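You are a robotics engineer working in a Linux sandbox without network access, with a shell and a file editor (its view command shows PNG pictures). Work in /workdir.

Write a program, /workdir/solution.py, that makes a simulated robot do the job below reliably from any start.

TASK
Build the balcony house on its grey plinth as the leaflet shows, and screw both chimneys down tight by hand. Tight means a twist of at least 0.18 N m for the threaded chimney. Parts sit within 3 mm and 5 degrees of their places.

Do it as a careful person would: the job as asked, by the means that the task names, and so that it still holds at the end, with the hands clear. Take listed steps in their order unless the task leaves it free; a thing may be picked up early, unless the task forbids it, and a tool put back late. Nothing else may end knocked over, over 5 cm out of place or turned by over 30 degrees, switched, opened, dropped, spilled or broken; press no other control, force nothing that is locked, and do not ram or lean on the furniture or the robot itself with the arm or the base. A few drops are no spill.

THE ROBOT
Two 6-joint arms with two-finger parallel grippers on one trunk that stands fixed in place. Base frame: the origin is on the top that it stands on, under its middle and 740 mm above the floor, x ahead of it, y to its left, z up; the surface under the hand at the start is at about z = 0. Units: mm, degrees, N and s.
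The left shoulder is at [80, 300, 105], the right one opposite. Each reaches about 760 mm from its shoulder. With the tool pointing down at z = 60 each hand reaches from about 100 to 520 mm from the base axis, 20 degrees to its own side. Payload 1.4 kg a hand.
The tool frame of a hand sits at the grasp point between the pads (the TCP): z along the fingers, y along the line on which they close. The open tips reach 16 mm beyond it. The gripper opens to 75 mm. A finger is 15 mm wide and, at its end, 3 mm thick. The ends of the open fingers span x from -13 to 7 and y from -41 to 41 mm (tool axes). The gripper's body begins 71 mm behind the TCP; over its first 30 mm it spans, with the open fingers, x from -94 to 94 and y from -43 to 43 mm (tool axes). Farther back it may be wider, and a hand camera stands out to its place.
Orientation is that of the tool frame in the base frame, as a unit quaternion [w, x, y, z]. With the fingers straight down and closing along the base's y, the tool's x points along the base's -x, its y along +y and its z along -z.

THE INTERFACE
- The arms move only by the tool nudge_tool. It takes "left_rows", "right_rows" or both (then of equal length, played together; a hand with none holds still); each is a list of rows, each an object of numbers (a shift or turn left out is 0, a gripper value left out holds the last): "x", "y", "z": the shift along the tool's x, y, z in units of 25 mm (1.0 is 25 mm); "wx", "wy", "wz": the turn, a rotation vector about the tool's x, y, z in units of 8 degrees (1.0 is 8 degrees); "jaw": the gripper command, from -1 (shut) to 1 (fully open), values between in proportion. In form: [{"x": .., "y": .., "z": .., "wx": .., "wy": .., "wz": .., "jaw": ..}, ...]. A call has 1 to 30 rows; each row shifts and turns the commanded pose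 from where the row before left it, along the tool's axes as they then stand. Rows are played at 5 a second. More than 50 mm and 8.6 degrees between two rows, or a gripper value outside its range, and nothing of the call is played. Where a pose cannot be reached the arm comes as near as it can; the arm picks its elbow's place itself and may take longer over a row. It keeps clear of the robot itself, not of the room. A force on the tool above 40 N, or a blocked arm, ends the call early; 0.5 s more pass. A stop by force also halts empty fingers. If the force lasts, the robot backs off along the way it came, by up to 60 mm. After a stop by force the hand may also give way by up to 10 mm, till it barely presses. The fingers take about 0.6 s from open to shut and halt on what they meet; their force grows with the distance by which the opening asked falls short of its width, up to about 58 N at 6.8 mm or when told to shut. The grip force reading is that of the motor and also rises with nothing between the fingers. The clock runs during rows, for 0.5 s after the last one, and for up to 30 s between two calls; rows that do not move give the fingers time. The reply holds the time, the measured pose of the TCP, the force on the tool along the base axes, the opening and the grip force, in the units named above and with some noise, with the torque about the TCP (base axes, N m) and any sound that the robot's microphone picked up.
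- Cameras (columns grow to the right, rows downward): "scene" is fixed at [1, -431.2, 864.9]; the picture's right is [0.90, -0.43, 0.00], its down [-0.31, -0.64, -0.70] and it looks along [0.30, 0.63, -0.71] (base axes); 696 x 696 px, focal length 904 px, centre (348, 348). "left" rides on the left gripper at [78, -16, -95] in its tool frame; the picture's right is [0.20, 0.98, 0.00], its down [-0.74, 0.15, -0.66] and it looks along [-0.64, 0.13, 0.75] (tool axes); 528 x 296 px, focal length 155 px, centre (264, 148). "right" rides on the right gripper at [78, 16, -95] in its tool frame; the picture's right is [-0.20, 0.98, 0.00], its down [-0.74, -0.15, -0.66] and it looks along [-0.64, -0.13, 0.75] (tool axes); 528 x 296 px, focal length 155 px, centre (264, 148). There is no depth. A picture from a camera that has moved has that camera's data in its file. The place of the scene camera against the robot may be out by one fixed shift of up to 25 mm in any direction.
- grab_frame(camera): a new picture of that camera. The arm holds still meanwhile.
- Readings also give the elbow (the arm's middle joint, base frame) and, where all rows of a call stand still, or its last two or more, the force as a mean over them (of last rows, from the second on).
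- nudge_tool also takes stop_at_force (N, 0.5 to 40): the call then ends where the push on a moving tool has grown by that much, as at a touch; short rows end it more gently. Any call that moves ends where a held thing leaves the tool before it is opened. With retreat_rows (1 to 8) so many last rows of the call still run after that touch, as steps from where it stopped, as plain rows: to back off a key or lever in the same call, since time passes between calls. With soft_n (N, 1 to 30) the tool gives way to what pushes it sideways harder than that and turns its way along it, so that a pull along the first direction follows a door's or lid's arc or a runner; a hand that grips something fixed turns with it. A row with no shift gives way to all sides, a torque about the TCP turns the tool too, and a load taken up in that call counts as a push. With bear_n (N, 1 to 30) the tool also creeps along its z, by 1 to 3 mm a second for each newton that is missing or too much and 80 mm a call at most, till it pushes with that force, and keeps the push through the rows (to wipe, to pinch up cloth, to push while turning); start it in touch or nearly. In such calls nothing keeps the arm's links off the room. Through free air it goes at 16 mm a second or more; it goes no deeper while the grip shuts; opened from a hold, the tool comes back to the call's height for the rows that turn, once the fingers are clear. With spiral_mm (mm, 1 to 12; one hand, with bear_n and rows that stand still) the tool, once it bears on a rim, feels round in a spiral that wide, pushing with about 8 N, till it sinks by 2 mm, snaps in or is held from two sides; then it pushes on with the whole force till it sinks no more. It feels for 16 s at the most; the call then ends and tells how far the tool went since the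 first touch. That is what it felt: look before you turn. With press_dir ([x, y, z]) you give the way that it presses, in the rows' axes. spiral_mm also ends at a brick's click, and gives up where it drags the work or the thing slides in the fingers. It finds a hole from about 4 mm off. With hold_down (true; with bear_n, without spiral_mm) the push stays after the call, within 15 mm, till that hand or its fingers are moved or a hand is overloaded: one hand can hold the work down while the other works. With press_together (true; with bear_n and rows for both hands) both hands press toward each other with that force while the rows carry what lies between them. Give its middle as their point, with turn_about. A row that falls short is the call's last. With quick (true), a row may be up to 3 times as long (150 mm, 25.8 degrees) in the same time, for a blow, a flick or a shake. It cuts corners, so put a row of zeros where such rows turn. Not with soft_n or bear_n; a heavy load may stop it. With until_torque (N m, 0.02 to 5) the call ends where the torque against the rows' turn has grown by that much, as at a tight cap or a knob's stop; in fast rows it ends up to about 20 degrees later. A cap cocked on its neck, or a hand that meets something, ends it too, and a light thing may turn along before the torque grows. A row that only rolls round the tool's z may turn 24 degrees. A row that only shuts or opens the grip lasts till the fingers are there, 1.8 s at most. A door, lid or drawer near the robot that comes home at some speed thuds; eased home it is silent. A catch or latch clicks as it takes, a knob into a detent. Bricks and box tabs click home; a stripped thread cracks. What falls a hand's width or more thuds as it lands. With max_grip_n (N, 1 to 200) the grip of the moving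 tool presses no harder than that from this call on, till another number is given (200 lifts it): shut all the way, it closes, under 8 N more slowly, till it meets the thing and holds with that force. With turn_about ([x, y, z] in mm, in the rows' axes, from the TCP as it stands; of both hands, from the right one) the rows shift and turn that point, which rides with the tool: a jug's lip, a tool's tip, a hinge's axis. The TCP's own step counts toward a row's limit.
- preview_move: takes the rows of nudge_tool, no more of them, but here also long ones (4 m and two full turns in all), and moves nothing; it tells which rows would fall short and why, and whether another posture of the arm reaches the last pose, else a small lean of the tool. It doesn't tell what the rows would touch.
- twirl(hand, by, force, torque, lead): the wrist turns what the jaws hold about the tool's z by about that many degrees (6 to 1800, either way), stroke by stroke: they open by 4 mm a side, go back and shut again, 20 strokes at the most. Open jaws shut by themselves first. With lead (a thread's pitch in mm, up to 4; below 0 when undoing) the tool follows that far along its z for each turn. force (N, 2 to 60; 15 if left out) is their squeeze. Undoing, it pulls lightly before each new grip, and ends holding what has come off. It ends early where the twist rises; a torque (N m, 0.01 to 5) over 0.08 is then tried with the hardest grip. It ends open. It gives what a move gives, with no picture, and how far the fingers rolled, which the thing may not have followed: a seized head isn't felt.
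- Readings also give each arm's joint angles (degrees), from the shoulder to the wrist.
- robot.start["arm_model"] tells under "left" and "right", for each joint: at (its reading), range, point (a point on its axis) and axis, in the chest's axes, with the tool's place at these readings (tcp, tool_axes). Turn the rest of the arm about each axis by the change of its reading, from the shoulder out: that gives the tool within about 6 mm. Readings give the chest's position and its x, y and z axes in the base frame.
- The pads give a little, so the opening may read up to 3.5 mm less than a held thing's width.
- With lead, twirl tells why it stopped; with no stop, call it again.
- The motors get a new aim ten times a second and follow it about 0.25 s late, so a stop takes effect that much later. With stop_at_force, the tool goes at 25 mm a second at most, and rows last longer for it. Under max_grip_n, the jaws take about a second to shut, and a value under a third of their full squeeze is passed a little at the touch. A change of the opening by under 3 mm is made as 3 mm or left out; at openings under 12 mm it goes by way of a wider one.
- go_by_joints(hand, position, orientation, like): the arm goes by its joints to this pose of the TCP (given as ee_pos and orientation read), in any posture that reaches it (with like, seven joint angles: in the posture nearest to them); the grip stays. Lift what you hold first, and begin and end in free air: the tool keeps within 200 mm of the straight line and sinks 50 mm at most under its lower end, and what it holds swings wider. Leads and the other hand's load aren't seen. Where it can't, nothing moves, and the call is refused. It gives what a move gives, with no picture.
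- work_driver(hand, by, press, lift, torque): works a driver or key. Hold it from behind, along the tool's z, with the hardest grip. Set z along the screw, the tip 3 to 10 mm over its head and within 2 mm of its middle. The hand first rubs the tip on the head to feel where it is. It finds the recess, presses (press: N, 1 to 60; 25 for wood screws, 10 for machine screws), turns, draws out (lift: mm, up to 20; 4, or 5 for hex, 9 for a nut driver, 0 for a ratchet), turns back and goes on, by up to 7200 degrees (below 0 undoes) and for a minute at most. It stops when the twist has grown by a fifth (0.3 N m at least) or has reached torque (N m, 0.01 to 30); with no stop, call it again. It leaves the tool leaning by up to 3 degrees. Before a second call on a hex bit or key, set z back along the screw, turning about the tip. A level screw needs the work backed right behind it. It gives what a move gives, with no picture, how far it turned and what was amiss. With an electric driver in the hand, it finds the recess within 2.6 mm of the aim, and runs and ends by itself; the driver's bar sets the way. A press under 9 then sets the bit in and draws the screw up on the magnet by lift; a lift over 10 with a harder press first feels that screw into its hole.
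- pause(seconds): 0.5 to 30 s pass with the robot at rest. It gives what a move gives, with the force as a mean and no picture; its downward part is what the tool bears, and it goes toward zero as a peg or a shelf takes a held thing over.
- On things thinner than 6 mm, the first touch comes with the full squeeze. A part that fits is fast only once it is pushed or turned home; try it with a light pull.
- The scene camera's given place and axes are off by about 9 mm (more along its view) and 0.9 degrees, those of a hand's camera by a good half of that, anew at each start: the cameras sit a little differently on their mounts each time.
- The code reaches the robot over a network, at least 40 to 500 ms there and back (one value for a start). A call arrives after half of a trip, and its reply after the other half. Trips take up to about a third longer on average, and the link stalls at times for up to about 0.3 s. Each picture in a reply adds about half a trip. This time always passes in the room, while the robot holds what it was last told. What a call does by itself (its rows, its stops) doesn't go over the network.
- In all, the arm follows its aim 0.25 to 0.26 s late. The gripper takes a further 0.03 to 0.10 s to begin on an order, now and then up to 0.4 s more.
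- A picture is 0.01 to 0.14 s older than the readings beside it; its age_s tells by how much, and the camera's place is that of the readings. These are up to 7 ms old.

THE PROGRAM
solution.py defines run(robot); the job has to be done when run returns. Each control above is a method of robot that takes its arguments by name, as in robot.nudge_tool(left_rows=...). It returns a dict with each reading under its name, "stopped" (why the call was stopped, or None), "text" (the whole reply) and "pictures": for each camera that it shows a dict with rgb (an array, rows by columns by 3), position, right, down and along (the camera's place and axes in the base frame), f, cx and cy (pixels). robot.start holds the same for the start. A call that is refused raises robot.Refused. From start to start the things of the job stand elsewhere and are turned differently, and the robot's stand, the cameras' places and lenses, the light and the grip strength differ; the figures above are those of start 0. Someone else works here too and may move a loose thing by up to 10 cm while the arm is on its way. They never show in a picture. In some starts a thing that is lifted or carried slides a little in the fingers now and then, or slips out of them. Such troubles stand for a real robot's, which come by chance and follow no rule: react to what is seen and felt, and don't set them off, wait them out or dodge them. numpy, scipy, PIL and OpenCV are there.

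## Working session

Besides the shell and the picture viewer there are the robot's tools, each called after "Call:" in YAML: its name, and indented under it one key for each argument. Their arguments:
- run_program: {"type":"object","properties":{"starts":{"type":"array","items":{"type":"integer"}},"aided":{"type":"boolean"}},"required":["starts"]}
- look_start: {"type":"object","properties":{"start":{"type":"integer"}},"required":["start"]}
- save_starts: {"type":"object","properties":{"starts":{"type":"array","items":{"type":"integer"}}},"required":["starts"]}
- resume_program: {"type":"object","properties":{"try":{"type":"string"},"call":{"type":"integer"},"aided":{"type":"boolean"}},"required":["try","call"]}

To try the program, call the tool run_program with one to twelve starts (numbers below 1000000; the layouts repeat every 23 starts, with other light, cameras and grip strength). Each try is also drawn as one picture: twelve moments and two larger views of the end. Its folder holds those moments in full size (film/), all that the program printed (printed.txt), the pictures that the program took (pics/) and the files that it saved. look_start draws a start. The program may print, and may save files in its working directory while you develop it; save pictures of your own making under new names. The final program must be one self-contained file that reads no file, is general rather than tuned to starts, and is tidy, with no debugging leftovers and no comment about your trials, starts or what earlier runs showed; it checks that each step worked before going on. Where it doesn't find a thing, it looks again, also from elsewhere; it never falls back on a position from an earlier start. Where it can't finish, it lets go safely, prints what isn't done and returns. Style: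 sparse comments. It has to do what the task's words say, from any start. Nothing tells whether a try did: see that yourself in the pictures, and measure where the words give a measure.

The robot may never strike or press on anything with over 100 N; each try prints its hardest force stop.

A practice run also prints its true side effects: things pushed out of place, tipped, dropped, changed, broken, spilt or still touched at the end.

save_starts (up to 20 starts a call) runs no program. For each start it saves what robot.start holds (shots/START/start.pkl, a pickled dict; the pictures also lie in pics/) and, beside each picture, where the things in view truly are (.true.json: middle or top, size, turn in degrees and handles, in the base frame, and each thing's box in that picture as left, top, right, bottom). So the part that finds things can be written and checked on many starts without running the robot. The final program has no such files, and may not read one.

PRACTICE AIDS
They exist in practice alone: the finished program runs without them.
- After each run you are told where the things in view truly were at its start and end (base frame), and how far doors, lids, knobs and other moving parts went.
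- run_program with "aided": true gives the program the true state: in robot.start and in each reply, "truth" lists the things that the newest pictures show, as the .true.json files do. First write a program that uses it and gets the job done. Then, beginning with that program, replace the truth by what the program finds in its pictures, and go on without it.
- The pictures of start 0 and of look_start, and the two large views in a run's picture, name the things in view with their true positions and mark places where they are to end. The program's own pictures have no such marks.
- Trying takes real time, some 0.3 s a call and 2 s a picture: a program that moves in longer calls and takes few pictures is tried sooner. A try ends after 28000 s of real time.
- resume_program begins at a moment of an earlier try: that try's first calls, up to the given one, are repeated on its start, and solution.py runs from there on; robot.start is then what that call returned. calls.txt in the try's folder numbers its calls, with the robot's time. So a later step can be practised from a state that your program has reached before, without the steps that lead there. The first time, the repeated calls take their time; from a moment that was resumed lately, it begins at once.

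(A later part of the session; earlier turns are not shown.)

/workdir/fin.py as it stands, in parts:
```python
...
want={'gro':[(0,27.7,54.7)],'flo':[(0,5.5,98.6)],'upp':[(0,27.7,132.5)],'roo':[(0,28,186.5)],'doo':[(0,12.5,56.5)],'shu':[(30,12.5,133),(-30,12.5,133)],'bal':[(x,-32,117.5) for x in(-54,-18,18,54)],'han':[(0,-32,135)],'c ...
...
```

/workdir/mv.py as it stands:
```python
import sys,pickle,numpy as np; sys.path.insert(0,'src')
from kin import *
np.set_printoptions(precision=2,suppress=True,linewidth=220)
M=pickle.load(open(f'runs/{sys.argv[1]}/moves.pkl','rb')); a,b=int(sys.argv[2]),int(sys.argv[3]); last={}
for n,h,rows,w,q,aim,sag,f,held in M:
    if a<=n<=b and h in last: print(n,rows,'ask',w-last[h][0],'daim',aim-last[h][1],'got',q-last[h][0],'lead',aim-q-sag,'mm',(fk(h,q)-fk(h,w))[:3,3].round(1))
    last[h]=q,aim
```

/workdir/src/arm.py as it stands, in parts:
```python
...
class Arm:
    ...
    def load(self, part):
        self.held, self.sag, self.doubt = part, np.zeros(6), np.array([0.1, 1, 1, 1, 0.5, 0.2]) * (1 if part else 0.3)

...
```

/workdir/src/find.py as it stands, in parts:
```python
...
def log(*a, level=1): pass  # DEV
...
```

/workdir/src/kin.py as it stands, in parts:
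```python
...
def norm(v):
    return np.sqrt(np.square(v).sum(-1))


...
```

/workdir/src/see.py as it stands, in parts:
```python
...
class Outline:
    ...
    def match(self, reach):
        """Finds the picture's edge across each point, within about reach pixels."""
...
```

```bash
cd /workdir && cat > drift.py <<'EOF'
import sys,pickle,numpy as np,re
np.set_printoptions(precision=1,suppress=True,linewidth=220)
exec(open('fin.py').read().splitlines()[1])
d='runs/'+sys.argv[1]
T=pickle.load(open(d+'/truth.pkl','rb'))
L=[l.rstrip() for l in open(d+'/log.txt') if re.match(r'\[\d+ .*(LEG|SETBACK|STOPPED|stroke|gauge)',l)]
ev=[(int(l[1:].split()[0]),l[:130]) for l in L]
last={};pl=None; lastpl=None
thr=float(sys.argv[2]) if len(sys.argv)>2 else 0.5
for n,ts in T:
    p=[t for t in ts if t[0]=='plinth']
    if not p: continue
    c,y=np.array(p[0][1]),np.radians(p[0][2])
    if lastpl is None or np.linalg.norm(c-lastpl[0])>0.7 or abs(y-lastpl[1])>0.01:
        ev.append((n,f'      {n} PLINTH {c} {np.degrees(y):.1f}')); lastpl=(c,y)
    R=np.array([[np.cos(y),np.sin(y),0],[-np.sin(y),np.cos(y),0],[0,0,1]])
    out=[]
    for nm,cc,yy in ts:
        if nm=='plinth': continue
        q=R@(np.array(cc)-c)+(0,0,106); e=q-want[nm[:3]]; k=np.linalg.norm(e,axis=1).argmin()
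        if np.linalg.norm(e[k])>12: continue
        key=(nm[:3],k)
        if key not in last or np.linalg.norm(last[key]-e[k])>thr:
            out.append(f'{nm[:3]}{k} {e[k]}'); last[key]=e[k]
    if out: ev.append((n,f'      {n} '+' '.join(out)))
for n,l in sorted(ev,key=lambda e:e[0]): print(l)
EOF
python drift.py 020_start59 0.9 | tail -90
```

```text
      621 PLINTH [ 391. -195.  106.] -16.0
      621 gro0 [0.2 0.5 0.3] flo0 [ 0.8 -1.1  0.4] roo0 [ 0.5 -0.8  0.5] shu1 [1.1 1.1 1. ] bal0 [ 0.6 -3.1  0.5] han0 [ 1.5 -6.   1. ] chi1 [ 0.6 -0.2  3. ]
[622 752s cpu63] stroke 494.94 23.0 [0.04 0.03 0.01 0.05 0.04 0.07] [ 0.74 -0.18  0.69]
[626 754s cpu64] gauge chimney [-0.01 -0.02  3.23  0.11 -0.01 -3.4 ] 0.58 [(0.31, -0.4), (0.58, 3.2), (0.58, 3.2)] [  0.77   0.6  
[631 764s cpu64] stroke 583.13 23.0 [0.03] [ 0.19 -0.06  0.36]
      631 chi1 [ 0.6 -0.2  2. ]
      634 upp0 [-0.7  0.2  0.5] roo0 [-0.4 -1.1  0.5] shu1 [0.2 0.8 1. ] han0 [ 0.3 -5.4  1. ]
[635 773s cpu64] stroke 672.73 22.9 [0.03 0.  ] [ 1.66 -0.45  0.48]
      635 han0 [ 0.6 -6.3  1. ]
      636 han0 [ 0.3 -5.4  1. ]
[641 783s cpu64] stroke 762.52 23.0 [0.03 0.   0.03] [ 0.77 -0.25  0.34]
[646 793s cpu64] stroke 852.36 22.9 [0.03 0.   0.03 0.07] [ 1.44 -0.22  0.56]
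      649 flo0 [-0.1 -1.4  0.4] roo0 [-1.7 -0.4  0.5] chi1 [-0.4 -0.4  2. ]
[650 801s cpu64] stroke 941.87 22.9 [0.03 0.   0.03 0.07 0.03] [ 0.95 -0.48  0.36]
      650 chi1 [-0.4 -0.4  1. ]
      653 gro0 [-0.7  0.2  0.3] shu1 [-0.8  0.5  1. ]
[654 810s cpu64] stroke 1031.69 22.9 [0.03 0.   0.03 0.07 0.03 0.04] [ 1.65 -0.67  0.69]
[658 812s cpu65] gauge chimney [ 0.01 -0.55  2.08 -0.    0.06 -3.8 ] 0.55 [(0.32, -0.1), (0.55, 2.1), (0.55, 2.1)] [  0.76   0.57 
      662 upp0 [-1.7 -0.1  0.5]
[663 824s cpu65] stroke 1119.19 22.9 [0.04] [ 1.17 -0.29  1.26]
      663 han0 [ 0.3 -5.4  0. ]
      664 han0 [ 0.3 -5.4  1. ]
      666 gro0 [-1.   1.1  0.3] flo0 [-0.4 -0.4  0.4] upp0 [-2.   0.9  0.5]
[667 834s cpu65] stroke 1208.5 22.9 [0.04 0.06] [ 1.33 -0.67  1.39]
      667 han0 [ 0.3 -5.4  0. ]
      668 han0 [ 0.3 -5.4  1. ]
      670 PLINTH [ 390. -195.  106.] -15.0
      670 gro0 [0.5 1.4 0.3] upp0 [-0.5  1.2  0.5] roo0 [-0.2 -0.1  0.5] shu1 [0.2 2.3 1. ] chi1 [0.1 0.4 1. ]
[671 842s cpu65] stroke 1297.78 22.9 [0.04 0.06 0.01] [ 1.54 -0.76  1.42]
      671 han0 [-0.3 -5.4  0. ] chi1 [0.1 0.4 0. ]
      672 han0 [-0.3 -5.4  1. ]
      674 han0 [-0.3 -5.4  0. ]
[675 851s cpu65] stroke 1387.67 23.0 [0.04 0.06 0.01 0.03] [ 1.43 -0.7   0.19]
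      676 han0 [-0.3 -5.4  1. ]
[679 859s cpu65] STOPPED stopped in row 5 (right hand): the torque grew by the amount asked; the commanded pose is now the measure
      679 shu1 [0.2 2.3 0. ] han0 [-0.3 -5.4  0. ]
      683 PLINTH [ 390. -194.  106.] -16.0
      683 gro0 [-0.7  0.2  0.3] upp0 [-0.7  0.2  0.5] shu1 [0.2 0.8 0. ] chi1 [-0.4 -0.4  0. ]
[684 863s cpu65] stroke 1446.36 22.9 [ 0.06  0.01  0.03 -0.01  0.17  0.14  0.33  0.39] [1.57 0.71 1.41]
[688 864s cpu66] gauge chimney [ 0.43 -0.82  0.81  0.32  0.16 -2.48] 0.67 [(0.67, 0.8), (0.67, 0.8), (0.38, 5.2)] [  0.39   0.82 1
[688 864s cpu67] LEG chimney right final pinch [ 0.  0. 20.] lean 28.0 [ 0.   17.92  0.    0.  ]
      688 bal0 [-0.6 -2.4  0.5]
      703 chi0 [ 0.6  1.7 10. ]
      704 chi0 [-2.3  0.9 10. ]
      713 gro0 [0.2 0.5 0.3] chi0 [-0.1  0.5  4. ]
      714 gro0 [-0.7  0.2  0.3]
[718 895s cpu70] gauge chimney [ 0.58 -0.25  4.37  0.36  0.58 -1.76] 0.63 [(0.25, 2.0), (0.63, 4.4), (0.61, 4.5)] [  0.65   0.79 1
      722 gro0 [-0.   1.4  0.3] shu1 [-0.1  1.8  0. ]
[723 903s cpu70] stroke 54.16 23.0 [0.] [ 0.39  0.04 -0.08]
      728 gro0 [0.2 0.5 0.3] shu1 [0.2 0.8 0. ]
[729 914s cpu71] stroke 143.59 22.9 [0.   0.05] [ 0.65 -0.43  2.38]
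      729 shu1 [-0.1  1.8  0. ]
      733 gro0 [-0.   1.4  0.3]
[734 922s cpu71] stroke 232.36 23.0 [0.   0.05 0.08] [ 0.6  -0.33  0.08]
      734 chi0 [-0.1  0.5  3. ]
[739 932s cpu71] stroke 321.58 23.0 [0.   0.05 0.08 0.08] [ 0.51 -0.44  0.1 ]
[744 940s cpu71] stroke 411.15 23.0 [0.   0.05 0.08 0.08 0.06] [ 0.79 -0.36  0.27]
[749 950s cpu71] stroke 500.81 23.0 [0.   0.05 0.08 0.08 0.06 0.02] [ 0.49 -0.21  0.09]
[753 952s cpu71] gauge chimney [-0.22 -0.14  2.83 -0.28  0.07 -2.52] 0.49 [(0.22, -0.0), (0.49, 2.8), (0.49, 2.8)] [ 0.65  0.6  96
[758 960s cpu71] stroke 546.48 23.0 [0.04] [-0.4   0.29 -0.28]
      758 upp0 [-1.   1.1  0.5] chi0 [-0.1  0.5  2. ]
[762 969s cpu71] stroke 636.18 23.0 [0.04 0.06] [ 1.58 -0.77  0.44]
      762 upp0 [-0.7  0.2  0.5]
      763 upp0 [-1.   1.1  0.5]
[767 979s cpu71] stroke 725.51 23.0 [0.04 0.06 0.03] [ 0.27 -0.25 -0.1 ]
      767 upp0 [-0.7  0.2  0.5]
[771 988s cpu71] stroke 814.89 23.0 [0.04 0.06 0.03 0.09] [ 1.1  -0.56  0.  ]
      776 gro0 [0.2 0.5 0.3]
[777 998s cpu71] stroke 904.55 23.0 [0.04 0.06 0.03 0.09 0.05] [-0.63  0.41 -0.97]
      777 chi0 [-0.1  0.5  1. ]
[782 1008s cpu71] stroke 993.79 23.0 [0.04 0.06 0.03 0.09 0.05 0.02] [-0.22 -0.11  0.26]
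[786 1010s cpu71] gauge chimney [ 0.07  0.16  1.43  0.   -0.18 -3.58] 0.51 [(0.5, 1.4), (0.51, 1.4), (0.26, 4.1)] [ 0.36  0.58 87.
      790 chi0 [ 0.2 -0.5  1. ]
[791 1019s cpu72] stroke 1038.47 23.0 [0.04] [ 0.31  0.43 -0.12]
      791 chi0 [-0.1  0.5  1. ]
      795 shu1 [0.2 0.8 0. ]
[796 1027s cpu72] stroke 1127.31 23.0 [0.04 0.04] [0.16 0.14 0.61]
      796 chi0 [ 0.2 -0.5  1. ]
      797 chi0 [-0.1  0.5  1. ]
[801 1037s cpu72] stroke 1216.56 23.0 [0.04 0.04 0.02] [-0.06  0.03 -0.32]
      801 chi0 [ 0.2 -0.5  1. ]
      805 shu1 [-0.1  1.8  0. ] chi0 [-0.1  0.5  1. ]
[806 1047s cpu72] stroke 1306.09 23.0 [0.04 0.04 0.02 0.03] [ 0.01  0.42 -1.63]
      806 chi0 [-0.1  0.5  0. ]
      810 shu1 [0.2 0.8 0. ] chi0 [ 0.2 -0.5  0. ] chi1 [ 0.6 -0.2  0. ]
[811 1056s cpu72] stroke 1394.78 23.0 [0.04 0.04 0.02 0.03 0.02] [-0.05 -0.23  0.75]
[815 1064s cpu72] STOPPED stopped in row 6 (right hand): the torque grew by the amount asked; the commanded pose is now the measur
[820 1068s cpu72] stroke 1457.54 23.0 [ 0.02  0.03  0.02 -0.04  0.12  0.22  0.27  0.4 ] [ 0.74 -0.05  1.48]
[824 1070s cpu72] gauge chimney [ 0.2  -0.06  0.   -0.01  0.01 -3.78] 0.56 [(0.56, -0.0), (0.56, -0.0), (0.27, 2.4)] [  0.36   0.5
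      826 doo0 [0.3 1.1 0.5] shu0 [-1.6  0.9  0. ] bal1 [-0.2 -2.4  0.5]
```

```bash
cd /workdir && python drift.py 020_start59 1.3 | grep -v stroke | grep -n "LEG handrail" ; python drift.py 020_start59 1.3 | grep -v stroke | awk '/LEG baluster/{f=1} f' | head -60; grep -n -A32 "LEG handrail" runs/020_start59/log.txt | cut -c1-220
```

```text
50:[501 600s cpu51] LEG handrail right final pinch [ 0.   0.  10.4] lean 14.0 [ 0.  18.5  0.   0. ]
[397 507s cpu40] LEG baluster right final pinch [ 0.  0. 22.] lean 0.0 [ 0.   14.83  0.    0.  ]
      415 bal0 [ 0.  -1.2  3.5]
      416 bal0 [ 0.  -1.2  0.5]
      418 bal0 [-0.5  0.8  0.5]
[421 528s cpu41] gauge baluster [-0.38 -0.27 -0.99  0.11 -0.51 -0.  ] 0.57 [(0.57, -1.0), (0.44, -0.0), (0.26, 9.5), (0.23, 12.4)]
[421 528s cpu42] LEG baluster right final pinch [ 0.  0. 22.] lean 0.0 [ 0.   14.88  0.    0.  ]
      440 bal1 [-0.5 -1.4  0.5]
[446 550s cpu44] gauge baluster [-0.42 -0.31 -0.73  0.21 -0.44 -0.01] 0.52 [(0.52, -0.7), (0.49, -0.3), (0.26, 7.3), (0.23, 10.9)]
[446 550s cpu44] LEG baluster right final pinch [ 0.  0. 22.] lean 7.0 [ 0.   14.94  0.    0.  ]
      465 bal2 [-0.1 -1.4  0.5]
[472 572s cpu47] gauge baluster [-0.24  0.23  0.43 -0.04 -0.3  -0.01] 0.56 [(0.56, 0.4), (0.54, 0.6), (0.3, 7.4), (0.3, 11.9)] [ 0
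[472 572s cpu47] LEG baluster right final pinch [ 0.  0. 22.] lean 14.0 [ 0.   15.89  0.    0.  ]
      495 bal3 [ 0.  -0.4  0.5]
[501 600s cpu51] gauge baluster [ 0.12  0.86 -0.3  -0.54  0.09 -0.  ] 0.67 [(0.67, -0.3), (0.42, 2.5), (0.27, 8.0)] [ 0.32  0.69 4
[501 600s cpu51] LEG handrail right final pinch [ 0.   0.  10.4] lean 14.0 [ 0.  18.5  0.   0. ]
      522 bal1 [ 0.2 -0.2  0.5] han0 [ 0.2 -1.2  1. ]
      524 bal3 [-0.4 -2.6  0.5] bal0 [-0.9 -1.4  0.5] bal1 [-0.5 -1.4  0.5] han0 [ 0.  -4.4  1. ]
[527 631s cpu55] gauge handrail [-0.38 -2.64  1.2   0.99  0.15 -0.19] 0.66 [(0.66, 1.1), (0.66, 1.2), (0.26, 6.4)] [  0.28   0.78 
[527 631s cpu55] LEG roof right final pinch [ 0.  0. 32.] lean 56.0 [ 0.   17.45  0.    0.  ]
      552 roo0 [0.2 0.2 0.5]
[557 663s cpu58] gauge roof [ 0.11 -0.17  1.52 -0.13  0.3   0.01] 0.82 [(0.82, 1.5), (0.78, 2.1), (0.74, 2.3)] [  0.74   0.92 194.
[557 663s cpu58] LEG chimney right final pinch [ 0.  0. 20.] lean 42.0 [ 0.   13.75  0.    0.  ]
      576 chi1 [ 1.2 -2.1 11. ]
      577 chi1 [ 2.5  0.4 11. ]
      581 chi1 [0.3 0.8 6. ]
      586 chi1 [ 1.2 -2.1 11. ]
      588 chi1 [-0.6  0.5  4. ]
[593 696s cpu63] gauge chimney [-0.19  0.83  4.28 -0.26  0.34 -0.78] 0.67 [(0.35, 1.2), (0.67, 4.3), (0.31, 6.7)] [  0.33   0.78 1
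      607 PLINTH [ 391. -196.  106.] -16.0
      607 bal0 [ 0.3 -2.1  0.5] han0 [ 1.3 -5.1  1. ]
      608 chi1 [0.3 0.8 3. ]
      621 PLINTH [ 391. -195.  106.] -16.0
      621 flo0 [ 0.8 -1.1  0.4] shu1 [1.1 1.1 1. ]
[626 754s cpu64] gauge chimney [-0.01 -0.02  3.23  0.11 -0.01 -3.4 ] 0.58 [(0.31, -0.4), (0.58, 3.2), (0.58, 3.2)] [  0.77   0.6  
      631 chi1 [ 0.6 -0.2  2. ]
      634 roo0 [-0.4 -1.1  0.5]
      635 han0 [ 0.6 -6.3  1. ]
      649 roo0 [-1.7 -0.4  0.5]
      650 chi1 [-0.4 -0.4  1. ]
      653 shu1 [-0.8  0.5  1. ]
[658 812s cpu65] gauge chimney [ 0.01 -0.55  2.08 -0.    0.06 -3.8 ] 0.55 [(0.32, -0.1), (0.55, 2.1), (0.55, 2.1)] [  0.76   0.57 
      662 upp0 [-1.7 -0.1  0.5]
      663 han0 [ 0.3 -5.4  0. ]
      666 gro0 [-1.   1.1  0.3] flo0 [-0.4 -0.4  0.4]
      670 PLINTH [ 390. -195.  106.] -15.0
      670 gro0 [0.5 1.4 0.3] upp0 [-0.5  1.2  0.5] roo0 [-0.2 -0.1  0.5] shu1 [0.2 2.3 1. ]
      671 chi1 [0.1 0.4 0. ]
[679 859s cpu65] STOPPED stopped in row 5 (right hand): the torque grew by the amount asked; the commanded pose is now the measure
      683 PLINTH [ 390. -194.  106.] -16.0
      683 gro0 [-0.7  0.2  0.3] shu1 [0.2 0.8 0. ]
[688 864s cpu66] gauge chimney [ 0.43 -0.82  0.81  0.32  0.16 -2.48] 0.67 [(0.67, 0.8), (0.67, 0.8), (0.38, 5.2)] [  0.39   0.82 1
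[688 864s cpu67] LEG chimney right final pinch [ 0.  0. 20.] lean 28.0 [ 0.   17.92  0.    0.  ]
      703 chi0 [ 0.6  1.7 10. ]
      704 chi0 [-2.3  0.9 10. ]
      713 chi0 [-0.1  0.5  4. ]
[718 895s cpu70] gauge chimney [ 0.58 -0.25  4.37  0.36  0.58 -1.76] 0.63 [(0.25, 2.0), (0.63, 4.4), (0.61, 4.5)] [  0.65   0.79 1
      722 gro0 [-0.   1.4  0.3]
[753 952s cpu71] gauge chimney [-0.22 -0.14  2.83 -0.28  0.07 -2.52] 0.49 [(0.22, -0.0), (0.49, 2.8), (0.49, 2.8)] [ 0.65  0.6  96
      758 chi0 [-0.1  0.5  2. ]
[786 1010s cpu71] gauge chimney [ 0.07  0.16  1.43  0.   -0.18 -3.58] 0.51 [(0.5, 1.4), (0.51, 1.4), (0.26, 4.1)] [ 0.36  0.58 87.
431:[501 600s cpu51] LEG handrail right final pinch [ 0.   0.  10.4] lean 14.0 [ 0.  18.5  0.   0. ]
432-[504 608s cpu51] refind handrail [ 1.19 -0.47  0.2   0.13 -0.02  0.08] [0.77 0.73] [ 0.77  1.   83.52]
433-[504 608s cpu51] one hole [-2.14, -2.7]
434-[507 611s cpu51] refind handrail [-0.21  0.08 -0.08  0.01  0.04 -0.01] [0.78] [  0.78   1.   108.72]
435-[507 611s cpu51] one hole [-2.36, -2.81]
436-[510 613s cpu51] at grasp [-0.15 -0.32 -1.64  0.    0.52 -0.04] [ 0.36 -0.19  1.62]
437-[511 614s cpu51] shut 14.8 16 [ 0.5  -0.16  1.72]
438-     still moving [0.87 0.22]
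439-     hold try 0 0.71 100.5 [ 0.34 -0.32  1.6   0.27 -1.28 -0.19]
440-[514 615s cpu51] hold handrail [ 0.42 -0.32  3.33  0.27 -1.28 -0.19] [2.82] [array([  0.71, 100.5 ])]
441-[517 622s cpu52] house [ 0.38 -0.52 -0.05  0.05  0.03 -0.11] [0.72 0.72 0.72] [array([  0.58, 356.14]), array([  0.81, 531.69])]
442-     hold try 0 0.68 97.38 [-0.09 -0.01  0.33  0.23 -0.72 -0.03]
443-     hold try 0.5 0.68 98.69 [-0.19 -0.19  1.13 -0.22 -1.06  0.03]
444-[517 622s cpu52] hold handrail [ 0.65 -0.15  2.08  0.85 -0.74  0.05] [2.67 2.49] [array([ 0.68, 99.2 ]), array([ 0.76, 73.75])]
445-[520 624s cpu53] house [ 0.25 -0.09  0.65 -0.04 -0.06  0.01] [0.73 0.73 0.73] [array([  0.6 , 378.69]), array([  0.83, 501.07])]
446-     hold try 0 0.67 97.26 [-0.13 -0.09  0.51  0.28 -0.45 -0.08]
447-     hold try 0.5 0.68 94.89 [-0.35 -0.33  2.04 -0.27 -1.47 -0.19]
448-[520 624s cpu54] hold handrail [ 0.72 -0.13  1.9   1.17 -0.48  0.15] [2.66 2.44] [array([ 0.67, 95.04]), array([ 0.75, 66.23])]
449-[521 627s cpu54]    TRUE rel [-0.91  0.52 12.33] -180.0 tilt 1 est [-0.36 -0.36 11.66]  plinth [392.0, -196.0, 106.0] -16.0
450-[522 628s cpu54] lower -2.5 [ 0.11 -0.18  2.58] [-0.   -0.33 -0.05] [ 1.  -0.3  2.5]
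451-[523 629s cpu54]    TRUE rel [-0.91  0.52  1.33] -180.0 tilt 2 est [ 0.33 -0.29  0.11]  plinth [392.0, -196.0, 106.0] -16.0
452-[527 631s cpu55] house [-0.25 -0.17 -0.35 -0.01  0.   -0.02] [0.73 0.73 0.73] [array([  0.6 , 325.07]), array([  0.81, 468.34])]
453-[527 631s cpu55] gauge handrail [-0.38 -2.64  1.2   0.99  0.15 -0.19] 0.66 [(0.66, 1.1), (0.66, 1.2), (0.26, 6.4)] [  0.28   0.78 239.58]
454-[527 631s cpu55]    TRUE rel [-1.04 -2.64  1.33] -180.0 tilt 5 est [-0.37 -2.74  1.18]  plinth [392.0, -196.0, 106.0] -16.0
455-[527 631s cpu55] one hole [-2.43, -2.11]
456-[527 631s cpu55] LEG roof right final pinch [ 0.  0. 32.] lean 56.0 [ 0.   17.45  0.    0.  ]
457-     still moving [0.64 0.22]
458-[530 638s cpu55] refind roof [-1.45  0.36  0.08  0.12  0.01 -0.  ] [0.83 0.8 ] [ 0.84  0.98 72.31]
459-[532 640s cpu55] refind roof [ 1.46 -0.42 -0.09  0.08 -0.02  0.21] [0.59] [  0.59   0.9  163.57]
460-[534 641s cpu55] at grasp [-0.01  0.13 -0.27 -0.07  0.42 -0.13] [-0.11 -0.23  0.16]
461-[535 642s cpu55] shut 21.4 22 [ 0.4   0.45 -0.3 ]
462-     hold try 0 0.73 213.09 [-1.05 -0.06 -0.81  0.21 -0.73  0.18]
463-[537 643s cpu55] hold roof [-1.08 -0.06 -1.32  0.21 -0.73  0.18] [3.65] [array([  0.73, 213.09])]
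```

```bash
cd /workdir && ls runs/020_start59 | grep -v ck_ | tr '\n' ' '; ls runs/020_start59/film runs/020_start59/pics | head -30; ls runs | tail -30 | tr '\n' ' '
```

```text
calls.txt film film.png log.txt moves.pkl pics printed.txt s_0079_refindplinth.jpg s_0092_refindplinth.jpg s_0109_refindgroundstorey.jpg s_0115_holdgroundstorey.jpg s_0117_holdgroundstorey.jpg s_0133_refindgroundstorey.jpg s_0138_holdgroundstorey.jpg s_0142_holdgroundstorey.jpg s_0150_holdgroundstorey.jpg s_0167_gaugegroundstorey.jpg s_0171_refinddoor.jpg s_0201_locateddoor.jpg s_0206_refinddoor.jpg s_0211_holddoor.jpg s_0214_holddoor.jpg s_0225_refinddoor.jpg s_0233_holddoor.jpg s_0236_holddoor.jpg s_0240_holddoor.jpg s_0248_gaugedoor.jpg s_0253_refindfloor.jpg s_0258_holdfloor.jpg s_0261_holdfloor.jpg s_0265_holdfloor.jpg s_0277_gaugefloor.jpg s_0284_refindupperstorey.jpg s_0290_holdupperstorey.jpg s_0292_holdupperstorey.jpg s_0307_refindupperstorey.jpg s_0317_holdupperstorey.jpg s_0320_holdupperstorey.jpg s_0327_holdupperstorey.jpg s_0342_gaugeupperstorey.jpg s_0346_refindshutter.jpg s_0351_holdshutter.jpg s_0355_holdshutter.jpg s_0358_holdshutter.jpg s_0371_gaugeshutter.jpg s_0375_refindshutter.jpg s_0381_holdshutter.jpg s_0384_holdshutter.jpg s_0387_holdshutter.jpg s_0397_gaugeshutter.jpg s_0401_refindbaluster.jpg s_0407_holdbaluster.jpg s_0410_holdbaluster.jpg s_0413_holdbaluster.jpg s_0421_gaugebaluster.jpg s_0425_refindbaluster.jpg s_0430_holdbaluster.jpg s_0433_holdbaluster.jpg s_0437_holdbaluster.jpg s_0446_gaugebaluster.jpg s_0451_refindbaluster.jpg s_0456_holdbaluster.jpg s_0459_holdbaluster.jpg s_0462_holdbaluster.jpg s_0472_gaugebaluster.jpg s_0477_refindbaluster.jpg s_0482_holdbaluster.jpg s_0485_holdbaluster.jpg s_0488_holdbaluster.jpg s_0501_gaugebaluster.jpg s_0507_refindhandrail.jpg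 s_0514_holdhandrail.jpg s_0517_holdhandrail.jpg s_0520_holdhandrail.jpg s_0527_gaugehandrail.jpg s_0532_refindroof.jpg s_0537_holdroof.jpg s_0540_holdroof.jpg s_0544_holdroof.jpg s_0557_gaugeroof.jpg s_0563_refindchimney.jpg s_0569_holdchimney.jpg s_0572_holdchimney.jpg s_0575_holdchimney.jpg s_0585_holdchimney.jpg s_0593_gaugechimney.jpg s_0626_gaugechimney.jpg s_0658_gaugechimney.jpg s_0688_gaugechimney.jpg s_0692_refindchimney.jpg s_0699_holdchimney.jpg s_0702_holdchimney.jpg s_0706_holdchimney.jpg s_0718_gaugechimney.jpg s_0753_gaugechimney.jpg s_0786_gaugechimney.jpg s_0824_gaugechimney.jpg solution.py truth.pkl views_201.pkl runs/020_start59/film:
00_0s.png
01_225s.png
02_418s.png
03_528s.png
04_572s.png
05_631s.png
06_678s.png
07_812s.png
08_873s.png
09_945s.png
10_1010s.png
11_1098s.png

runs/020_start59/pics:
000_left.json
000_left.png
000_right.json
000_right.png
000_scene.json
000_scene.png
001_scene.json
001_scene.png
010_scene.json
010_scene.png
013_right.json
013_right.png
014_right.json
014_right.png
016_right.json
018_start22 018_start3 018_start4 018_start5 018_start7 018_start8 019_start26 019_start29 019_start31 019_start32 019_start33 019_start35 019_start36 019_start37 019_start38 019_start39 019_start40 019_start47 020_start41 020_start42 020_start43 020_start44 020_start45 020_start46 020_start48 020_start50 020_start51 020_start53 020_start57 020_start59 
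```

```bash
cd /workdir && ls runs/020_start59/pics | awk -F_ '$1>=515 && $1<=530 || $1>=824' | grep png | tr '\n' ' '; sed -n 518,528p runs/020_start59/calls.txt | cut -c1-250; python mv.py 020_start59 520 526; grep -n "def opening_for" -A4 src/*.py; grep -n "PINCHES = " -A22 src/plan.py; grep -n "STEPS = " -B3 -A14 src/plan.py
```

```text
516_right.png 517_scene.png 529_right.png 530_scene.png 858_right.png 859_scene.png 861_right.png 862_right.png 864_right.png 867_right.png 868_scene.png 518 624.3 s nudge_tool
519 624.4 s grab_frame
520 624.5 s grab_frame
521 626.6 s nudge_tool
522 628.0 s nudge_tool
523 628.8 s nudge_tool
524 629.9 s nudge_tool
525 630.9 s nudge_tool
526 631.0 s grab_frame
527 631.1 s grab_frame
528 638.2 s nudge_tool
521 1 ask [ 0.03 -0.79  1.59 -1.57 -0.03  0.06] daim [-0.01 -0.69  1.27 -1.23 -0.11  0.08] got [ 0.07 -0.83  1.58 -1.47  0.03  0.04] lead [-0.36 -0.55  0.6  -0.52 -0.43 -0.1 ] mm [-0.4 -0.   0.2]
522 4 ask [-0.01 -0.39  3.7  -3.35 -0.06  0.03] daim [-0.01 -0.37  3.69 -3.28 -0.06  0.09] got [-0.05 -0.61  3.38 -3.14  0.02  0.06] lead [-0.31 -0.32  0.9  -0.63 -0.51 -0.07] mm [ 0.2 -0.4  2.6]
523 1 ask [0. 0. 0. 0. 0. 0.] daim [ 0.31  0.32 -0.9   0.63  0.51  0.07] got [ 0.05  0.15 -0.18  0.19  0.08  0.05] lead [-0.05 -0.15  0.18 -0.19 -0.08 -0.05] mm [-0.   0.1 -0. ]
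524 1 ask [-0.05 -0.15  0.18 -0.19 -0.08 -0.05] daim [0. 0. 0. 0. 0. 0.] got [ 0.06 -0.03  0.06 -0.03  0.   -0.05] lead [-0.12 -0.12  0.13 -0.16 -0.08  0.  ] mm [-0.2  0.4 -0.1]
525 2 ask [-0.13  1.23 -8.68  7.44 -0.03 -0.13] daim [-0.17  1.79 -9.1   7.95 -0.06 -0.32] got [-0.16  0.95 -8.26  7.19 -0.04 -0.41] lead [-0.16  0.77 -1.    0.68 -0.13  0.1 ] mm [-0.7 -0.5 -0.3]
src/plan.py:162:def opening_for(width):
src/plan.py-163-    return np.minimum(width + FINGER_PLAY, FULLY_OPEN)
src/plan.py-164-
src/plan.py-165-
src/plan.py-166-def backed(tools, distance):
36:PINCHES = {
37-    "plinth": spots((-68, 68), [-32], [42], 1, 8.4, 0),
38-    "ground storey": spots((-42, 42), [1.65], [54], 1, 43.3, 0) + spots((-54, 54), [1.65], (40, 52), 1, 43.3, 0.5),
39-    "upper storey": spots([0], [0], [54], 1, 46.6, 0) + spots((-60, 60), [1.65], (40, 55), 1, 43.3, 1),
40-    "door": [((0, 0, 56), 0, 36, 0), ((0, 0, 54), 1, 8, 5)],
41-    "shutter": [((0, 0, 56), 0, 28, 0), ((0, 0, 54), 1, 8, 5)],
42-    "floor": [((x, -37.5, z), 1, 20, abs(x) / 25 + (z - 14.6) / 2) for x in (-36, 0, 36) for z in (14.6, 17.2)],
43-    "baluster": [((0, 0, 22), 1, 12.6, 0)],
44-    "handrail": [((x, 0, z), 1, 16, abs(x) / 25 + z - 8) for x in (-36, 0, 36) for z in (8, 10.4)],
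45-    "roof": [((x, 0, z), 1, 22, abs(x) / 15 + (z - 29.4) / 2) for x in (-22, 0, 22) for z in (29.4, 32)],
46-    "chimney": [((0, 0, 20), 1, 24.2, 0)],
47-}
48-# More of them, for a part that has fallen over or is hard to get at.
49:SPARE_PINCHES = {
50-    "ground storey": storey_spots(70) + spots((-19, 19), [0], (16, 54), 1, 46.6, 2),
51-    "upper storey": storey_spots(72) + spots([0], [0], [16], 1, 46.6, 1),
52-    "door": panel_spots(18),
53-    "shutter": panel_spots(14),
54-    "floor": spots((-68, 68), [-37.5], [14.6], 1, 20, 8) + spots((-66, 0, 66), [-37.5], [8.9], 2, 17.8, 5)
55-    + spots((-66, 0, 66), [35], [3.4], 2, 6.8, 4),
56-    "baluster": spots((-1.2, 1.2), [0], [22], 1, 12.6, 1) + spots((-3.5, 3.5), [0], [24], 1, 12.6, 2)
57-    + spots((-1.2, 1.2), [0], [19.7], 2, 39.4, 4),
58-    "handrail": spots((-63, 63), [0], [8], 1, 16, 8) + spots((-63, 63), (-3, 3), [5.4], 2, 10.8, 8)
59-    + spots((-36, 0, 36), (-6, 6), [5.4], 2, 10.8, 2),
60-    "roof": spots((-70, 70), [0], [29.4], 1, 22, 14) + spots((-72, 72), [0], [18], 2, 36, 8)
61-    + spots((-24, 0, 24), (-9, 9), [18], 2, 36, 3),
62-    "chimney": spots([0], [0], [13], 1, 22.5, 2) + spots((-2, 2), [0], [15], 2, 30, 5),
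63-}
64-# Let go in the first attitude, a part drops into the second.
65-TIPPED = {"handrail": [(rx(40), rx(0))], "roof": [(rx(42), rx(0))], "chimney": [(rx(102), rx(85.2))],
66-          "floor": [(T, rx(0)) for T in (rx(-35), rx(35), ry(-30), ry(30))]}
67-# The leaflet's order. A part has its seat on a host, meets its guide at entry above the seat,
68-# and is let go at release above it.
69-Step = collections.namedtuple("Step", "name host seat entry release")
70-STEPS = [Step("ground storey", "plinth", (0, 27.7, 19.7), 192.3, 0),
71-         Step("door", "ground storey", (0, -15.25, 4.7), 65.3, 22),
67-# The leaflet's order. A part has its seat on a host, meets its guide at entry above the seat,
68-# and is let go at release above it.
69-Step = collections.namedtuple("Step", "name host seat entry release")
70:STEPS = [Step("ground storey", "plinth", (0, 27.7, 19.7), 192.3, 0),
71-         Step("door", "ground storey", (0, -15.25, 4.7), 65.3, 22),
72-         Step("floor", "plinth", (0, 5.5, 89.7), 122.3, 0),
73-         Step("upper storey", "plinth", (0, 27.7, 96.5), 115.5, 0),
74-         *[Step("shutter", "upper storey", (30 * k, -15.25, 4.7), 67.3, 24) for k in BOTH],
75-         *[Step("baluster", "floor", (x, -37.5, 7.8), 10, 0) for x in PEG_X],
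76-         Step("handrail", "floor", (0, -37.5, 39.8), 7.4, 0),
77-         Step("roof", "plinth", (0, 28, 168.5), 43.5, 0),
78-         *[Step("chimney", "plinth", (45 * k, 28, 204.5), 7.5, 0) for k in BOTH]]
79-Leg = collections.namedtuple("Leg", "part arm take opening grasp width place rest twin final")
80-Stop = collections.namedtuple("Stop", "place rest cost to_go arrive leave")
81-Drag = collections.namedtuple("Drag", "arm grasp width path")
82-HULL_CUTS = {"plinth": range(6), "floor": (0, 1, 2), "roof": (0, 1, 2), "baluster": (0, 5, 6)}
83-
84-
```

```bash
cd /workdir && python - <<'EOF'
import cv2,numpy as np
d='runs/020_start59/pics/'
a=[cv2.resize(cv2.imread(d+f),None,fx=1.6,fy=1.6,interpolation=cv2.INTER_CUBIC) for f in ('516_right.png','529_right.png')]
s=[cv2.imread(d+f) for f in ('517_scene.png','530_scene.png','868_scene.png')]
import json
j=json.load(open(d+'517_scene.json')); print(j)
EOF
```

```text
{'position': [-89.6, 320.7, 823.4], 'right': [-0.7254, -0.6883, 0.0], 'down': [-0.5417, 0.5709, -0.617], 'along': [0.4247, -0.4476, -0.787], 'f': 710.3, 'cx': 348.0, 'cy': 348.0, 'age_s': 0.063}
```

View /workdir/runs/020_start59/s_0527_gaugehandrail.jpg

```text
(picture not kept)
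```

View /workdir/runs/020_start59/s_0520_holdhandrail.jpg

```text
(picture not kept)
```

```bash
cd /workdir && for d in runs/018_* runs/019_* runs/020_*; do f=$(grep " FINAL " $d/log.txt | tr '|' '\n' | grep -E "han|bal" | sed -E 's/ +/ /g' | awk '{printf "%s", $0 ";"}'); [ -n "$f" ] && echo "${d:5} $(echo $f | tr ';' '\n' | grep han | head -1) bal tilts: $(echo $f | tr ';' '\n' | grep bal | sed -E 's/.* t//' | tr '\n' ' ')"; done; echo; for d in runs/019_* runs/020_*; do echo "${d:5}" $(awk '/LEG handrail.*final/{f=1} /LEG roof/{f=0} f' $d/log.txt | grep -E "TRUE|lower" | tail -4 | sed -E 's/^\[[^]]*\] *//; s/plinth.*//; s/est.*//; s/TRUE rel//' | tr '\n' '|' | sed -E 's/ +/ /g' | cut -c1-230); done
```

```text
018_start19  han [ 0.5 -31.9 135. ] 1 t0  bal tilts: 0  0  0  0  
018_start4  han [ 0.2 -32.4 135. ] -179 t0  bal tilts: 0  0  0  0  
018_start5  han [ -2.2 -30.8 135. ] 179 t0  bal tilts: 0  0  0  0  
018_start7  han [ -1.2 -31.9 135. ] -180 t0  bal tilts: 0  0  0  0  
019_start26  han [ -1.2 -33.8 135. ] -180 t0  bal tilts: 0  0  0  0  
019_start29  han [ -2.7 -33.5 135. ] 0 t0  bal tilts: 0  0  0  0  
019_start31  han [ -2.1 -32.7 135. ] -180 t0  bal tilts: 0  0  0  0  
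019_start32  han [ 0.2 -30.6 135. ] -1 t0  bal tilts: 0  0  0  0  
019_start33  han [ 2.2 -32.5 135. ] -179 t0  bal tilts: 0  0  0  0  
019_start35  han [ 2.4 -32.4 135. ] 1 t0  bal tilts: 0  0  0  0  
019_start36  han [-37.2 -31. 135. ] 0 t0  bal tilts: 0  0  0  0  
019_start37  han [ 0.1 -33. 135. ] 0 t0  bal tilts: 0  0  0  0  
019_start38  han [ 1.3 -32.4 135. ] 0 t0  bal tilts: 0  0  0  0  
019_start39  han [ -0.8 -32.7 135. ] 179 t0  bal tilts: 0  0  0  0 
019_start40  han [ -1. -32.3 135. ] 179 t0  bal tilts: 0  0  0  0  
019_start47  han [ 1.6 -31.9 135. ] -180 t0  bal tilts: 0  0  0  0  
020_start41  han [ 1.1 -30.7 135. ] 1 t0  bal tilts: 0  0  0  0  
020_start43  han [ 0.1 -32.2 135. ] 0 t0  bal tilts: 0  0  0  0  
020_start44  han [ -0.9 -32. 135. ] -1 t0  bal tilts: 0  0  0  0  
020_start45  han [ 1. -32.2 135. ] 0 t0  bal tilts: 0  0  0  0  
020_start46  han [ 0.9 -31.3 135. ] 0 t0  bal tilts: 0  0  0  0  
020_start48  han [ -1.4 -32.9 135. ] -179 t0  bal tilts: 0  0  0  0  
020_start50  han [ 1.6 -32.7 135. ] -179 t0  bal tilts: 0  0  0  0  
020_start53  han [ -0.8 -32. 135. ] -180 t0  bal tilts: 0  0  0  0  
020_start57  han [ 1.2 -31.7 135. ] 1 t0  bal tilts: 0  0  0  0  
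020_start59  han [ 0.3 -37.4 135. ] -180 t7  bal tilts: 7  7  7  7  

019_start26 [ 1.32 0.62 14.19] -180.0 tilt 1 |lower -2.5 [-0.87 -0.07 2.82] [ 0.05 -0.08 0.18] [-0.2 -0.5 2. ]| [-0.33 -0.89 1.19] -180.0 tilt 1 | [-0.6 0.07 1.19] -180.0 tilt 0 |
019_start29 [ 0.16 0.56 14.36] 0.0 tilt 1 |lower -2.5 [-1.16 0.46 2.78] [-0.14 -0.16 -0.12] [ 2.1 -1.7 2.4]| [-0.41 -0.26 1.36] 0.0 tilt 1 | [-0.41 -0.26 1.36] 0.0 tilt 0 |
019_start31 [ 0.16 -0.43 11.95] -179.0 tilt 1 |lower -2.5 [0.41 0.39 1.86] [0.19 0.01 0.1 ] [ 1.2 -0.5 3.9]| [-0.65 0.16 0.95] -179.0 tilt 0 | [-0.65 0.16 0.95] -179.0 tilt 0 |
019_start32 [ 0.22 0.24 10.33] 0.0 tilt 2 |lower -2.5 [-0.13 0.39 2.87] [-0.04 -0.28 0.11] [ 1.3 -0.9 3.4]| [0.22 0.24 1.33] 0.0 tilt 2 | [0.48 1.21 1.33] 0.0 tilt 0 |
019_start33 [-0.34 0.19 14.09] -180.0 tilt 1 |lower -2.5 [ 1.14 -0.17 2.3 ] [-0.36 -0.4 0.02] [-0.3 -0.5 3.1]| [1.01 0.63 1.09] -180.0 tilt 1 | [1.01 0.63 1.09] -180.0 tilt 0 |
019_start35 [ 0.35 0.01 11.06] 0.0 tilt 0 |lower -2.5 [ 0.1 -0.72 2.75] [ 0.04 -0.03 -0.12] [1.5 1.6 2.6]| [ 1.73 -0.3 1.06] 0.0 tilt 0 | [ 0.88 -0.83 1.06] 0.0 tilt 0 |
019_start36 [-36.23 0.61 12.4 ] -1.0 tilt 2 |lower -2.5 [-0.4 0.7 3.52] [ 0.4 -0.12 -0.23] [1.4 0.6 3.2]| [-36.23 0.61 2.4 ] -1.0 tilt 2 | [-37.44 1.34 1.4 ] 0.0 tilt 0 |
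019_start37 [-0.85 -0.48 11.15] 1.0 tilt 0 |lower -2.5 [ 0.74 -0.68 2.19] [ 0.08 -0.3 -0. ] [ 2. -0.7 2.6]| [ 0.55 -0.23 1.15] 0.0 tilt 0 | [ 0.55 -0.23 1.15] 0.0 tilt 0 |
019_start38 [-0.85 -0.77 14.01] 0.0 tilt 1 |lower -2.5 [-0.03 -0.53 2.47] [-0.02 0.08 0.01] [0.6 1.5 2. ]| [-0.03 -0.2 1.01] -1.0 tilt 1 | [-0.03 -0.2 1.01] -1.0 tilt 0 |
019_start39 [-1.14 0.88 10.88] -180.0 tilt 0 |lower -2.5 [-0.04 -0.39 2.29] [ 0.14 -0.47 0.23] [1.5 0.6 3. ]| [0.1 0.19 0.88] 179.0 tilt 0 | [-0.86 -0.09 0.88] 179.0 tilt 0 |
019_start40 [ 0.29 1.52 11.38] -179.0 tilt 0 |lower -2.5 [0.36 0.61 2.96] [-0.36 -0.42 0.18] [ 1.7 -0.7 1.5]| [-0.65 1.87 1.38] -179.0 tilt 1 | [-0.65 1.87 1.38] -180.0 tilt 0 |
019_start47 [ 1.7 2.11 12.15] -180.0 tilt 1 |lower -2.5 [-0.63 0.02 3.47] [-0.21 -0.39 -0.07] [ 1. -0.5 1. ]| [1.46 0.72 1.15] -179.0 tilt 1 | [1.46 0.72 1.15] -179.0 tilt 0 |
020_start41 [-0.11 1.37 11.23] 1.0 tilt 1 |lower -2.5 [0.15 0.75 3.53] [-0.03 -0.42 0.3 ] [ 0.5 -0.2 3.3]| [-0.11 1.37 1.23] 1.0 tilt 1 | [-0.11 1.37 1.23] 0.0 tilt 0 |
020_start42 [-0.09 -0.24 11.07] -1.0 tilt 0 |lower -2.5 [-0.05 0.09 2.31] [ 0.12 -0.25 0.05] [ 1.4 -0.1 3.4]| [-0.9 -0.83 1.07] 0.0 tilt 0 | [-0.9 -0.83 1.07] 0.0 tilt 0 |
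020_start43 [ 0.52 -2.13 11.49] 0.0 tilt 0 |lower -2.5 [0.5 0.18 1.69] [0.26 0. 0.04] [ 1.2 -0.3 3.6]| [ 0.29 -0.73 1.49] 0.0 tilt 0 | [ 0.29 -0.73 1.49] 0.0 tilt 0 |
020_start44 [-0.19 1.01 12.42] 0.0 tilt 1 |lower -2.5 [ 0.08 -0.45 3.12] [ 0.02 -0.09 -0.2 ] [ 0.3 -0.9 3.6]| [-0.19 1.01 1.42] -1.0 tilt 1 | [-0.19 1.01 1.42] 0.0 tilt 0 |
020_start45 [ 1.74 -1.8 12.1 ] 1.0 tilt 1 |lower -2.5 [-0.37 -0.39 3.59] [-0.18 -0.35 -0.37] [ 0.7 -0.1 0.6]| [ 0.9 -1.25 1.1 ] 0.0 tilt 1 | [0.6 0.13 1.1 ] 0.0 tilt 0 |
020_start46 [ 1.52 -1.75 13.34] 0.0 tilt 2 |lower -2.5 [0.33 1. 3.03] [-0.23 -0.45 -0.12] [ 1.2 -0.1 1.6]| [ 0.81 -0.53 1.34] 0.0 tilt 1 | [1.07 0.44 1.34] 0.0 tilt 0 |
020_start48 [-0.92 0.13 10.92] -180.0 tilt 0 |lower -2.5 [-0.28 0.06 2.15] [0.21 0.19 0.03] [ 0.8 -0.5 2. ]| [-1.31 -0.79 0.92] -180.0 tilt 0 | [-1.31 -0.79 0.92] -180.0 tilt 0 |
020_start50 [ 1.32 -0.5 10.94] -179.0 tilt 1 |lower -2.5 [-0.16 0.05 2.11] [-0.15 -0.2 0.05] [0.7 0.9 4.7]| [ 1.32 -0.5 -0.06] -179.0 tilt 0 | [ 1.32 -0.5 0.94] -179.0 tilt 0 |
020_start51
020_start53 [-0.33 1.23 10.7 ] -180.0 tilt 1 |lower -2.5 [-0.04 0.12 2.19] [ 0.03 -0.29 0.28] [-0.1 0. 1.8]| [-0.33 1.23 0.7 ] -180.0 tilt 0 | [-0.33 1.23 0.7 ] -180.0 tilt 0 |
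020_start57 [ 1.41 -0.14 11.3 ] 0.0 tilt 1 |lower -2.5 [0.74 0.19 1.94] [ 0.07 -0.56 -0.25] [ 1.2 -1.6 1.3]| [0.52 0.31 1.3 ] 0.0 tilt 0 | [0.52 0.31 1.3 ] 0.0 tilt 0 |
020_start59 [-0.91 0.52 12.33] -180.0 tilt 1 |lower -2.5 [ 0.11 -0.18 2.58] [-0. -0.33 -0.05] [ 1. -0.3 2.5]| [-0.91 0.52 1.33] -180.0 tilt 2 | [-1.04 -2.64 1.33] -180.0 tilt 5 |
```

```bash
cd /workdir && cat > drift2.py <<'EOF'
import sys,pickle,numpy as np,re,glob,collections
np.set_printoptions(precision=1,suppress=True,linewidth=220)
exec(open('fin.py').read().splitlines()[1])
A=collections.defaultdict(list)
for d in sorted(sum([glob.glob(f'runs/{r}_*') for r in sys.argv[1:]],[])):
    txt=open(d+'/log.txt').read()
    if ' FINAL ' not in txt: continue
    T=pickle.load(open(d+'/truth.pkl','rb'))
    marks=[]
    for l in txt.splitlines():
        m=re.match(r'\[(\d+) .*LEG (\w+).*(left|right) final',l)
        if m and (not marks or marks[-1][1]!=m[2] or m[2]=='chimney'): marks.append((int(m[1]),m[2])); hand=m[3]
        m=re.match(r'\[(\d+) .*gauge chimney',l)
        if m and marks[-1][1]=='chimney': marks.append((int(m[1]),'screw'))
    marks.append((10**6,'end'))
    state={}; snaps=[]; k=0
    for n,ts in T+[(10**6+1,[])]:
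        while k<len(marks) and n>marks[k][0]: snaps.append((marks[k][1],dict(state))); k+=1
        p=[t for t in ts if t[0]=='plinth']
        if not p: continue
        c,y=np.array(p[0][1]),np.radians(p[0][2])
        R=np.array([[np.cos(y),np.sin(y),0],[-np.sin(y),np.cos(y),0],[0,0,1]])
        out=R@(c-(80,300 if hand=='left' else -300,0)); sg=np.sign(out[:2])
        for nm,cc,yy in ts:
            if nm=='plinth': continue
            q=R@(np.array(cc)-c)+(0,0,106); e=q-want[nm[:3]]; j=np.linalg.norm(e,axis=1).argmin()
            if np.linalg.norm(e[j])<8: state[nm[:3],j]=e[j][:2]*sg
    row=[]
    for (a,s0),(b,s1) in zip(snaps,snaps[1:]):
        for g in ('gro','flo','bal','han','upp'):
            v=[s1[k]-s0[k] for k in s0 if k[0]==g]
            if v: A[a,g].append(np.mean(v,0))
for k,v in A.items(): v=np.array(v); print(k,len(v),v.mean(0),v.std(0))
EOF
python drift2.py 020; grep -h "gauge handrail" runs/019_*/log.txt runs/020_*/log.txt | sed -E 's/\] 0\..*//; s/.*handrail//' | tr '\n' ' '
```

```text
('door', 'gro') 10 [-0.  -0.2] [0.4 0.8]
('floor', 'gro') 10 [0. 0.] [0. 0.]
('upper', 'gro') 10 [0. 0.] [0. 0.]
('upper', 'flo') 10 [0. 0.] [0. 0.]
('shutter', 'gro') 10 [0. 0.] [0. 0.]
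('shutter', 'flo') 10 [0. 0.] [0. 0.]
('shutter', 'upp') 10 [-0.1 -0.5] [0.5 0.4]
('baluster', 'gro') 10 [0. 0.] [0. 0.]
('baluster', 'flo') 10 [0.1 0. ] [0.3 0.1]
('baluster', 'upp') 10 [0.1 0.1] [0.5 0.3]
('handrail', 'gro') 10 [0. 0.] [0. 0.]
('handrail', 'flo') 10 [0. 0.] [0. 0.]
('handrail', 'bal') 10 [-0.  -0.2] [0.  0.5]
('handrail', 'upp') 10 [0. 0.] [0. 0.]
('roof', 'gro') 10 [0. 0.] [0. 0.]
('roof', 'flo') 10 [0. 0.] [0. 0.]
('roof', 'bal') 10 [ 0. -0.] [0.1 0.1]
('roof', 'han') 10 [ 0.  -0.1] [0.1 0.3]
('roof', 'upp') 10 [0.1 0. ] [0.3 0.1]
('chimney', 'gro') 21 [ 0.  -0.1] [0.3 0.4]
('chimney', 'flo') 21 [-0.  0.] [0.4 0.1]
('chimney', 'bal') 21 [-0.  0.] [0.3 0.3]
('chimney', 'han') 21 [-0.1 -0. ] [0.4 0.4]
('chimney', 'upp') 21 [ 0.  -0.1] [0.3 0.3]
('screw', 'gro') 20 [-0.1  0.1] [0.5 0.5]
('screw', 'flo') 20 [0.1 0.1] [0.4 0.5]
('screw', 'bal') 20 [0.  0.1] [0.4 0.3]
('screw', 'han') 20 [0.1 0.1] [0.6 0.5]
('screw', 'upp') 20 [-0.   0.1] [0.5 0.6]
 [-0.22 -0.19  0.01 -0.31 -0.43 -0.24  [-0.57 -0.46  0.24 -0.31  0.08  0.16  [-0.21 -0.04 -0.37 -0.02 -0.07  0.11  [ 0.08 -0.5   0.51  0.53 -0.1  -0.25  [ 0.62  0.83 -0.33 -0.21 -0.47 -0.4   [-0.78  0.24  0.24  0.22  0.15 -0.07  [ 0.1  -0.03  0.23 -0.08  0.01  0.02  [-0.35  0.75 -0.93 -0.6  -0.01 -0.4   [ 0.56  0.54 -0.52 -0.23 -0.21 -0.23  [-0.35  0.6   0.28  0.1  -0.11  0.07  [ 0.11  0.03  0.07 -0.03 -0.31  0.14  [ 0.17  0.21  0.15  0.05  0.08 -0.05  [-0.48  0.38  1.09 -0.34  0.1  -0.48  [-0.16 -0.65  0.26  0.28 -0.16  0.02  [-0.53  0.6   1.35 -0.41  0.47 -0.07  [0. 0. 0. 0. 0. 0.] 0 [(0, 0.0), (0, 3.5), (0, 5.5)] [  0.52   0.92 114.54]  [ 0.67 -0.28 -0.4   0.17 -0.77  0.35  [ 0.14  0.44 -0.16 -0.05  0.15 -0.03  [ 0.18  0.92 -1.09  0.02  0.29 -0.28  [-0.08 -0.5  -1.58  0.08  0.08  0.    [ 0.16 -0.03  0.3   0.18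 -0.1  -0.06  [ 0.26  0.99  1.89  0.1  -0.11 -0.01  [ 0.67  0.76  0.4   0.17 -0.18 -0.08  [-0.19 -0.35 -3.7   0.09  0.16 -0.11  [-0.24 -0.53 -2.15  0.27  0.23  0.29  [ 0.07  0.07 -3.43 -0.04 -0.17 -0.11  [ 0.16 -0.05  1.31  0.12 -0.15 -0.1   [-0.1   1.52  2.16 -0.06 -0.18 -0.17  [ 0.54  0.59 -1.96 -0.24  0.51 -0.53  [ 0.26  0.47 -0.8  -0.15 -0.23 -0.22  [-0.2  -0.69  0.68  0.63 -0.06 -0.08  [ 0.94  0.17 -0.23 -0.15 -0.2  -0.12  [-0.2  -0.2   0.31  0.09 -0.27  0.09  [-0.97 -0.7   0.05 -0.04  0.1   0.08  [-0.29  0.72  0.24  0.02  0.22  0.01  [ 0.16  0.03 -0.52 -0.13 -0.57  0.12  [-0.14  0.23 -0.65  0.84  0.15 -0.18  [-0.11 -0.   -0.5   0.4   0.05  0.03  [-0.1  -0.29  0.08  0.27 -0.26 -0.08  [-0.11 -0.27  0.16 -0.23 -0.18  0.13  [-0.38 -2.64  1.2   0.99  0.15 -0.19 
```

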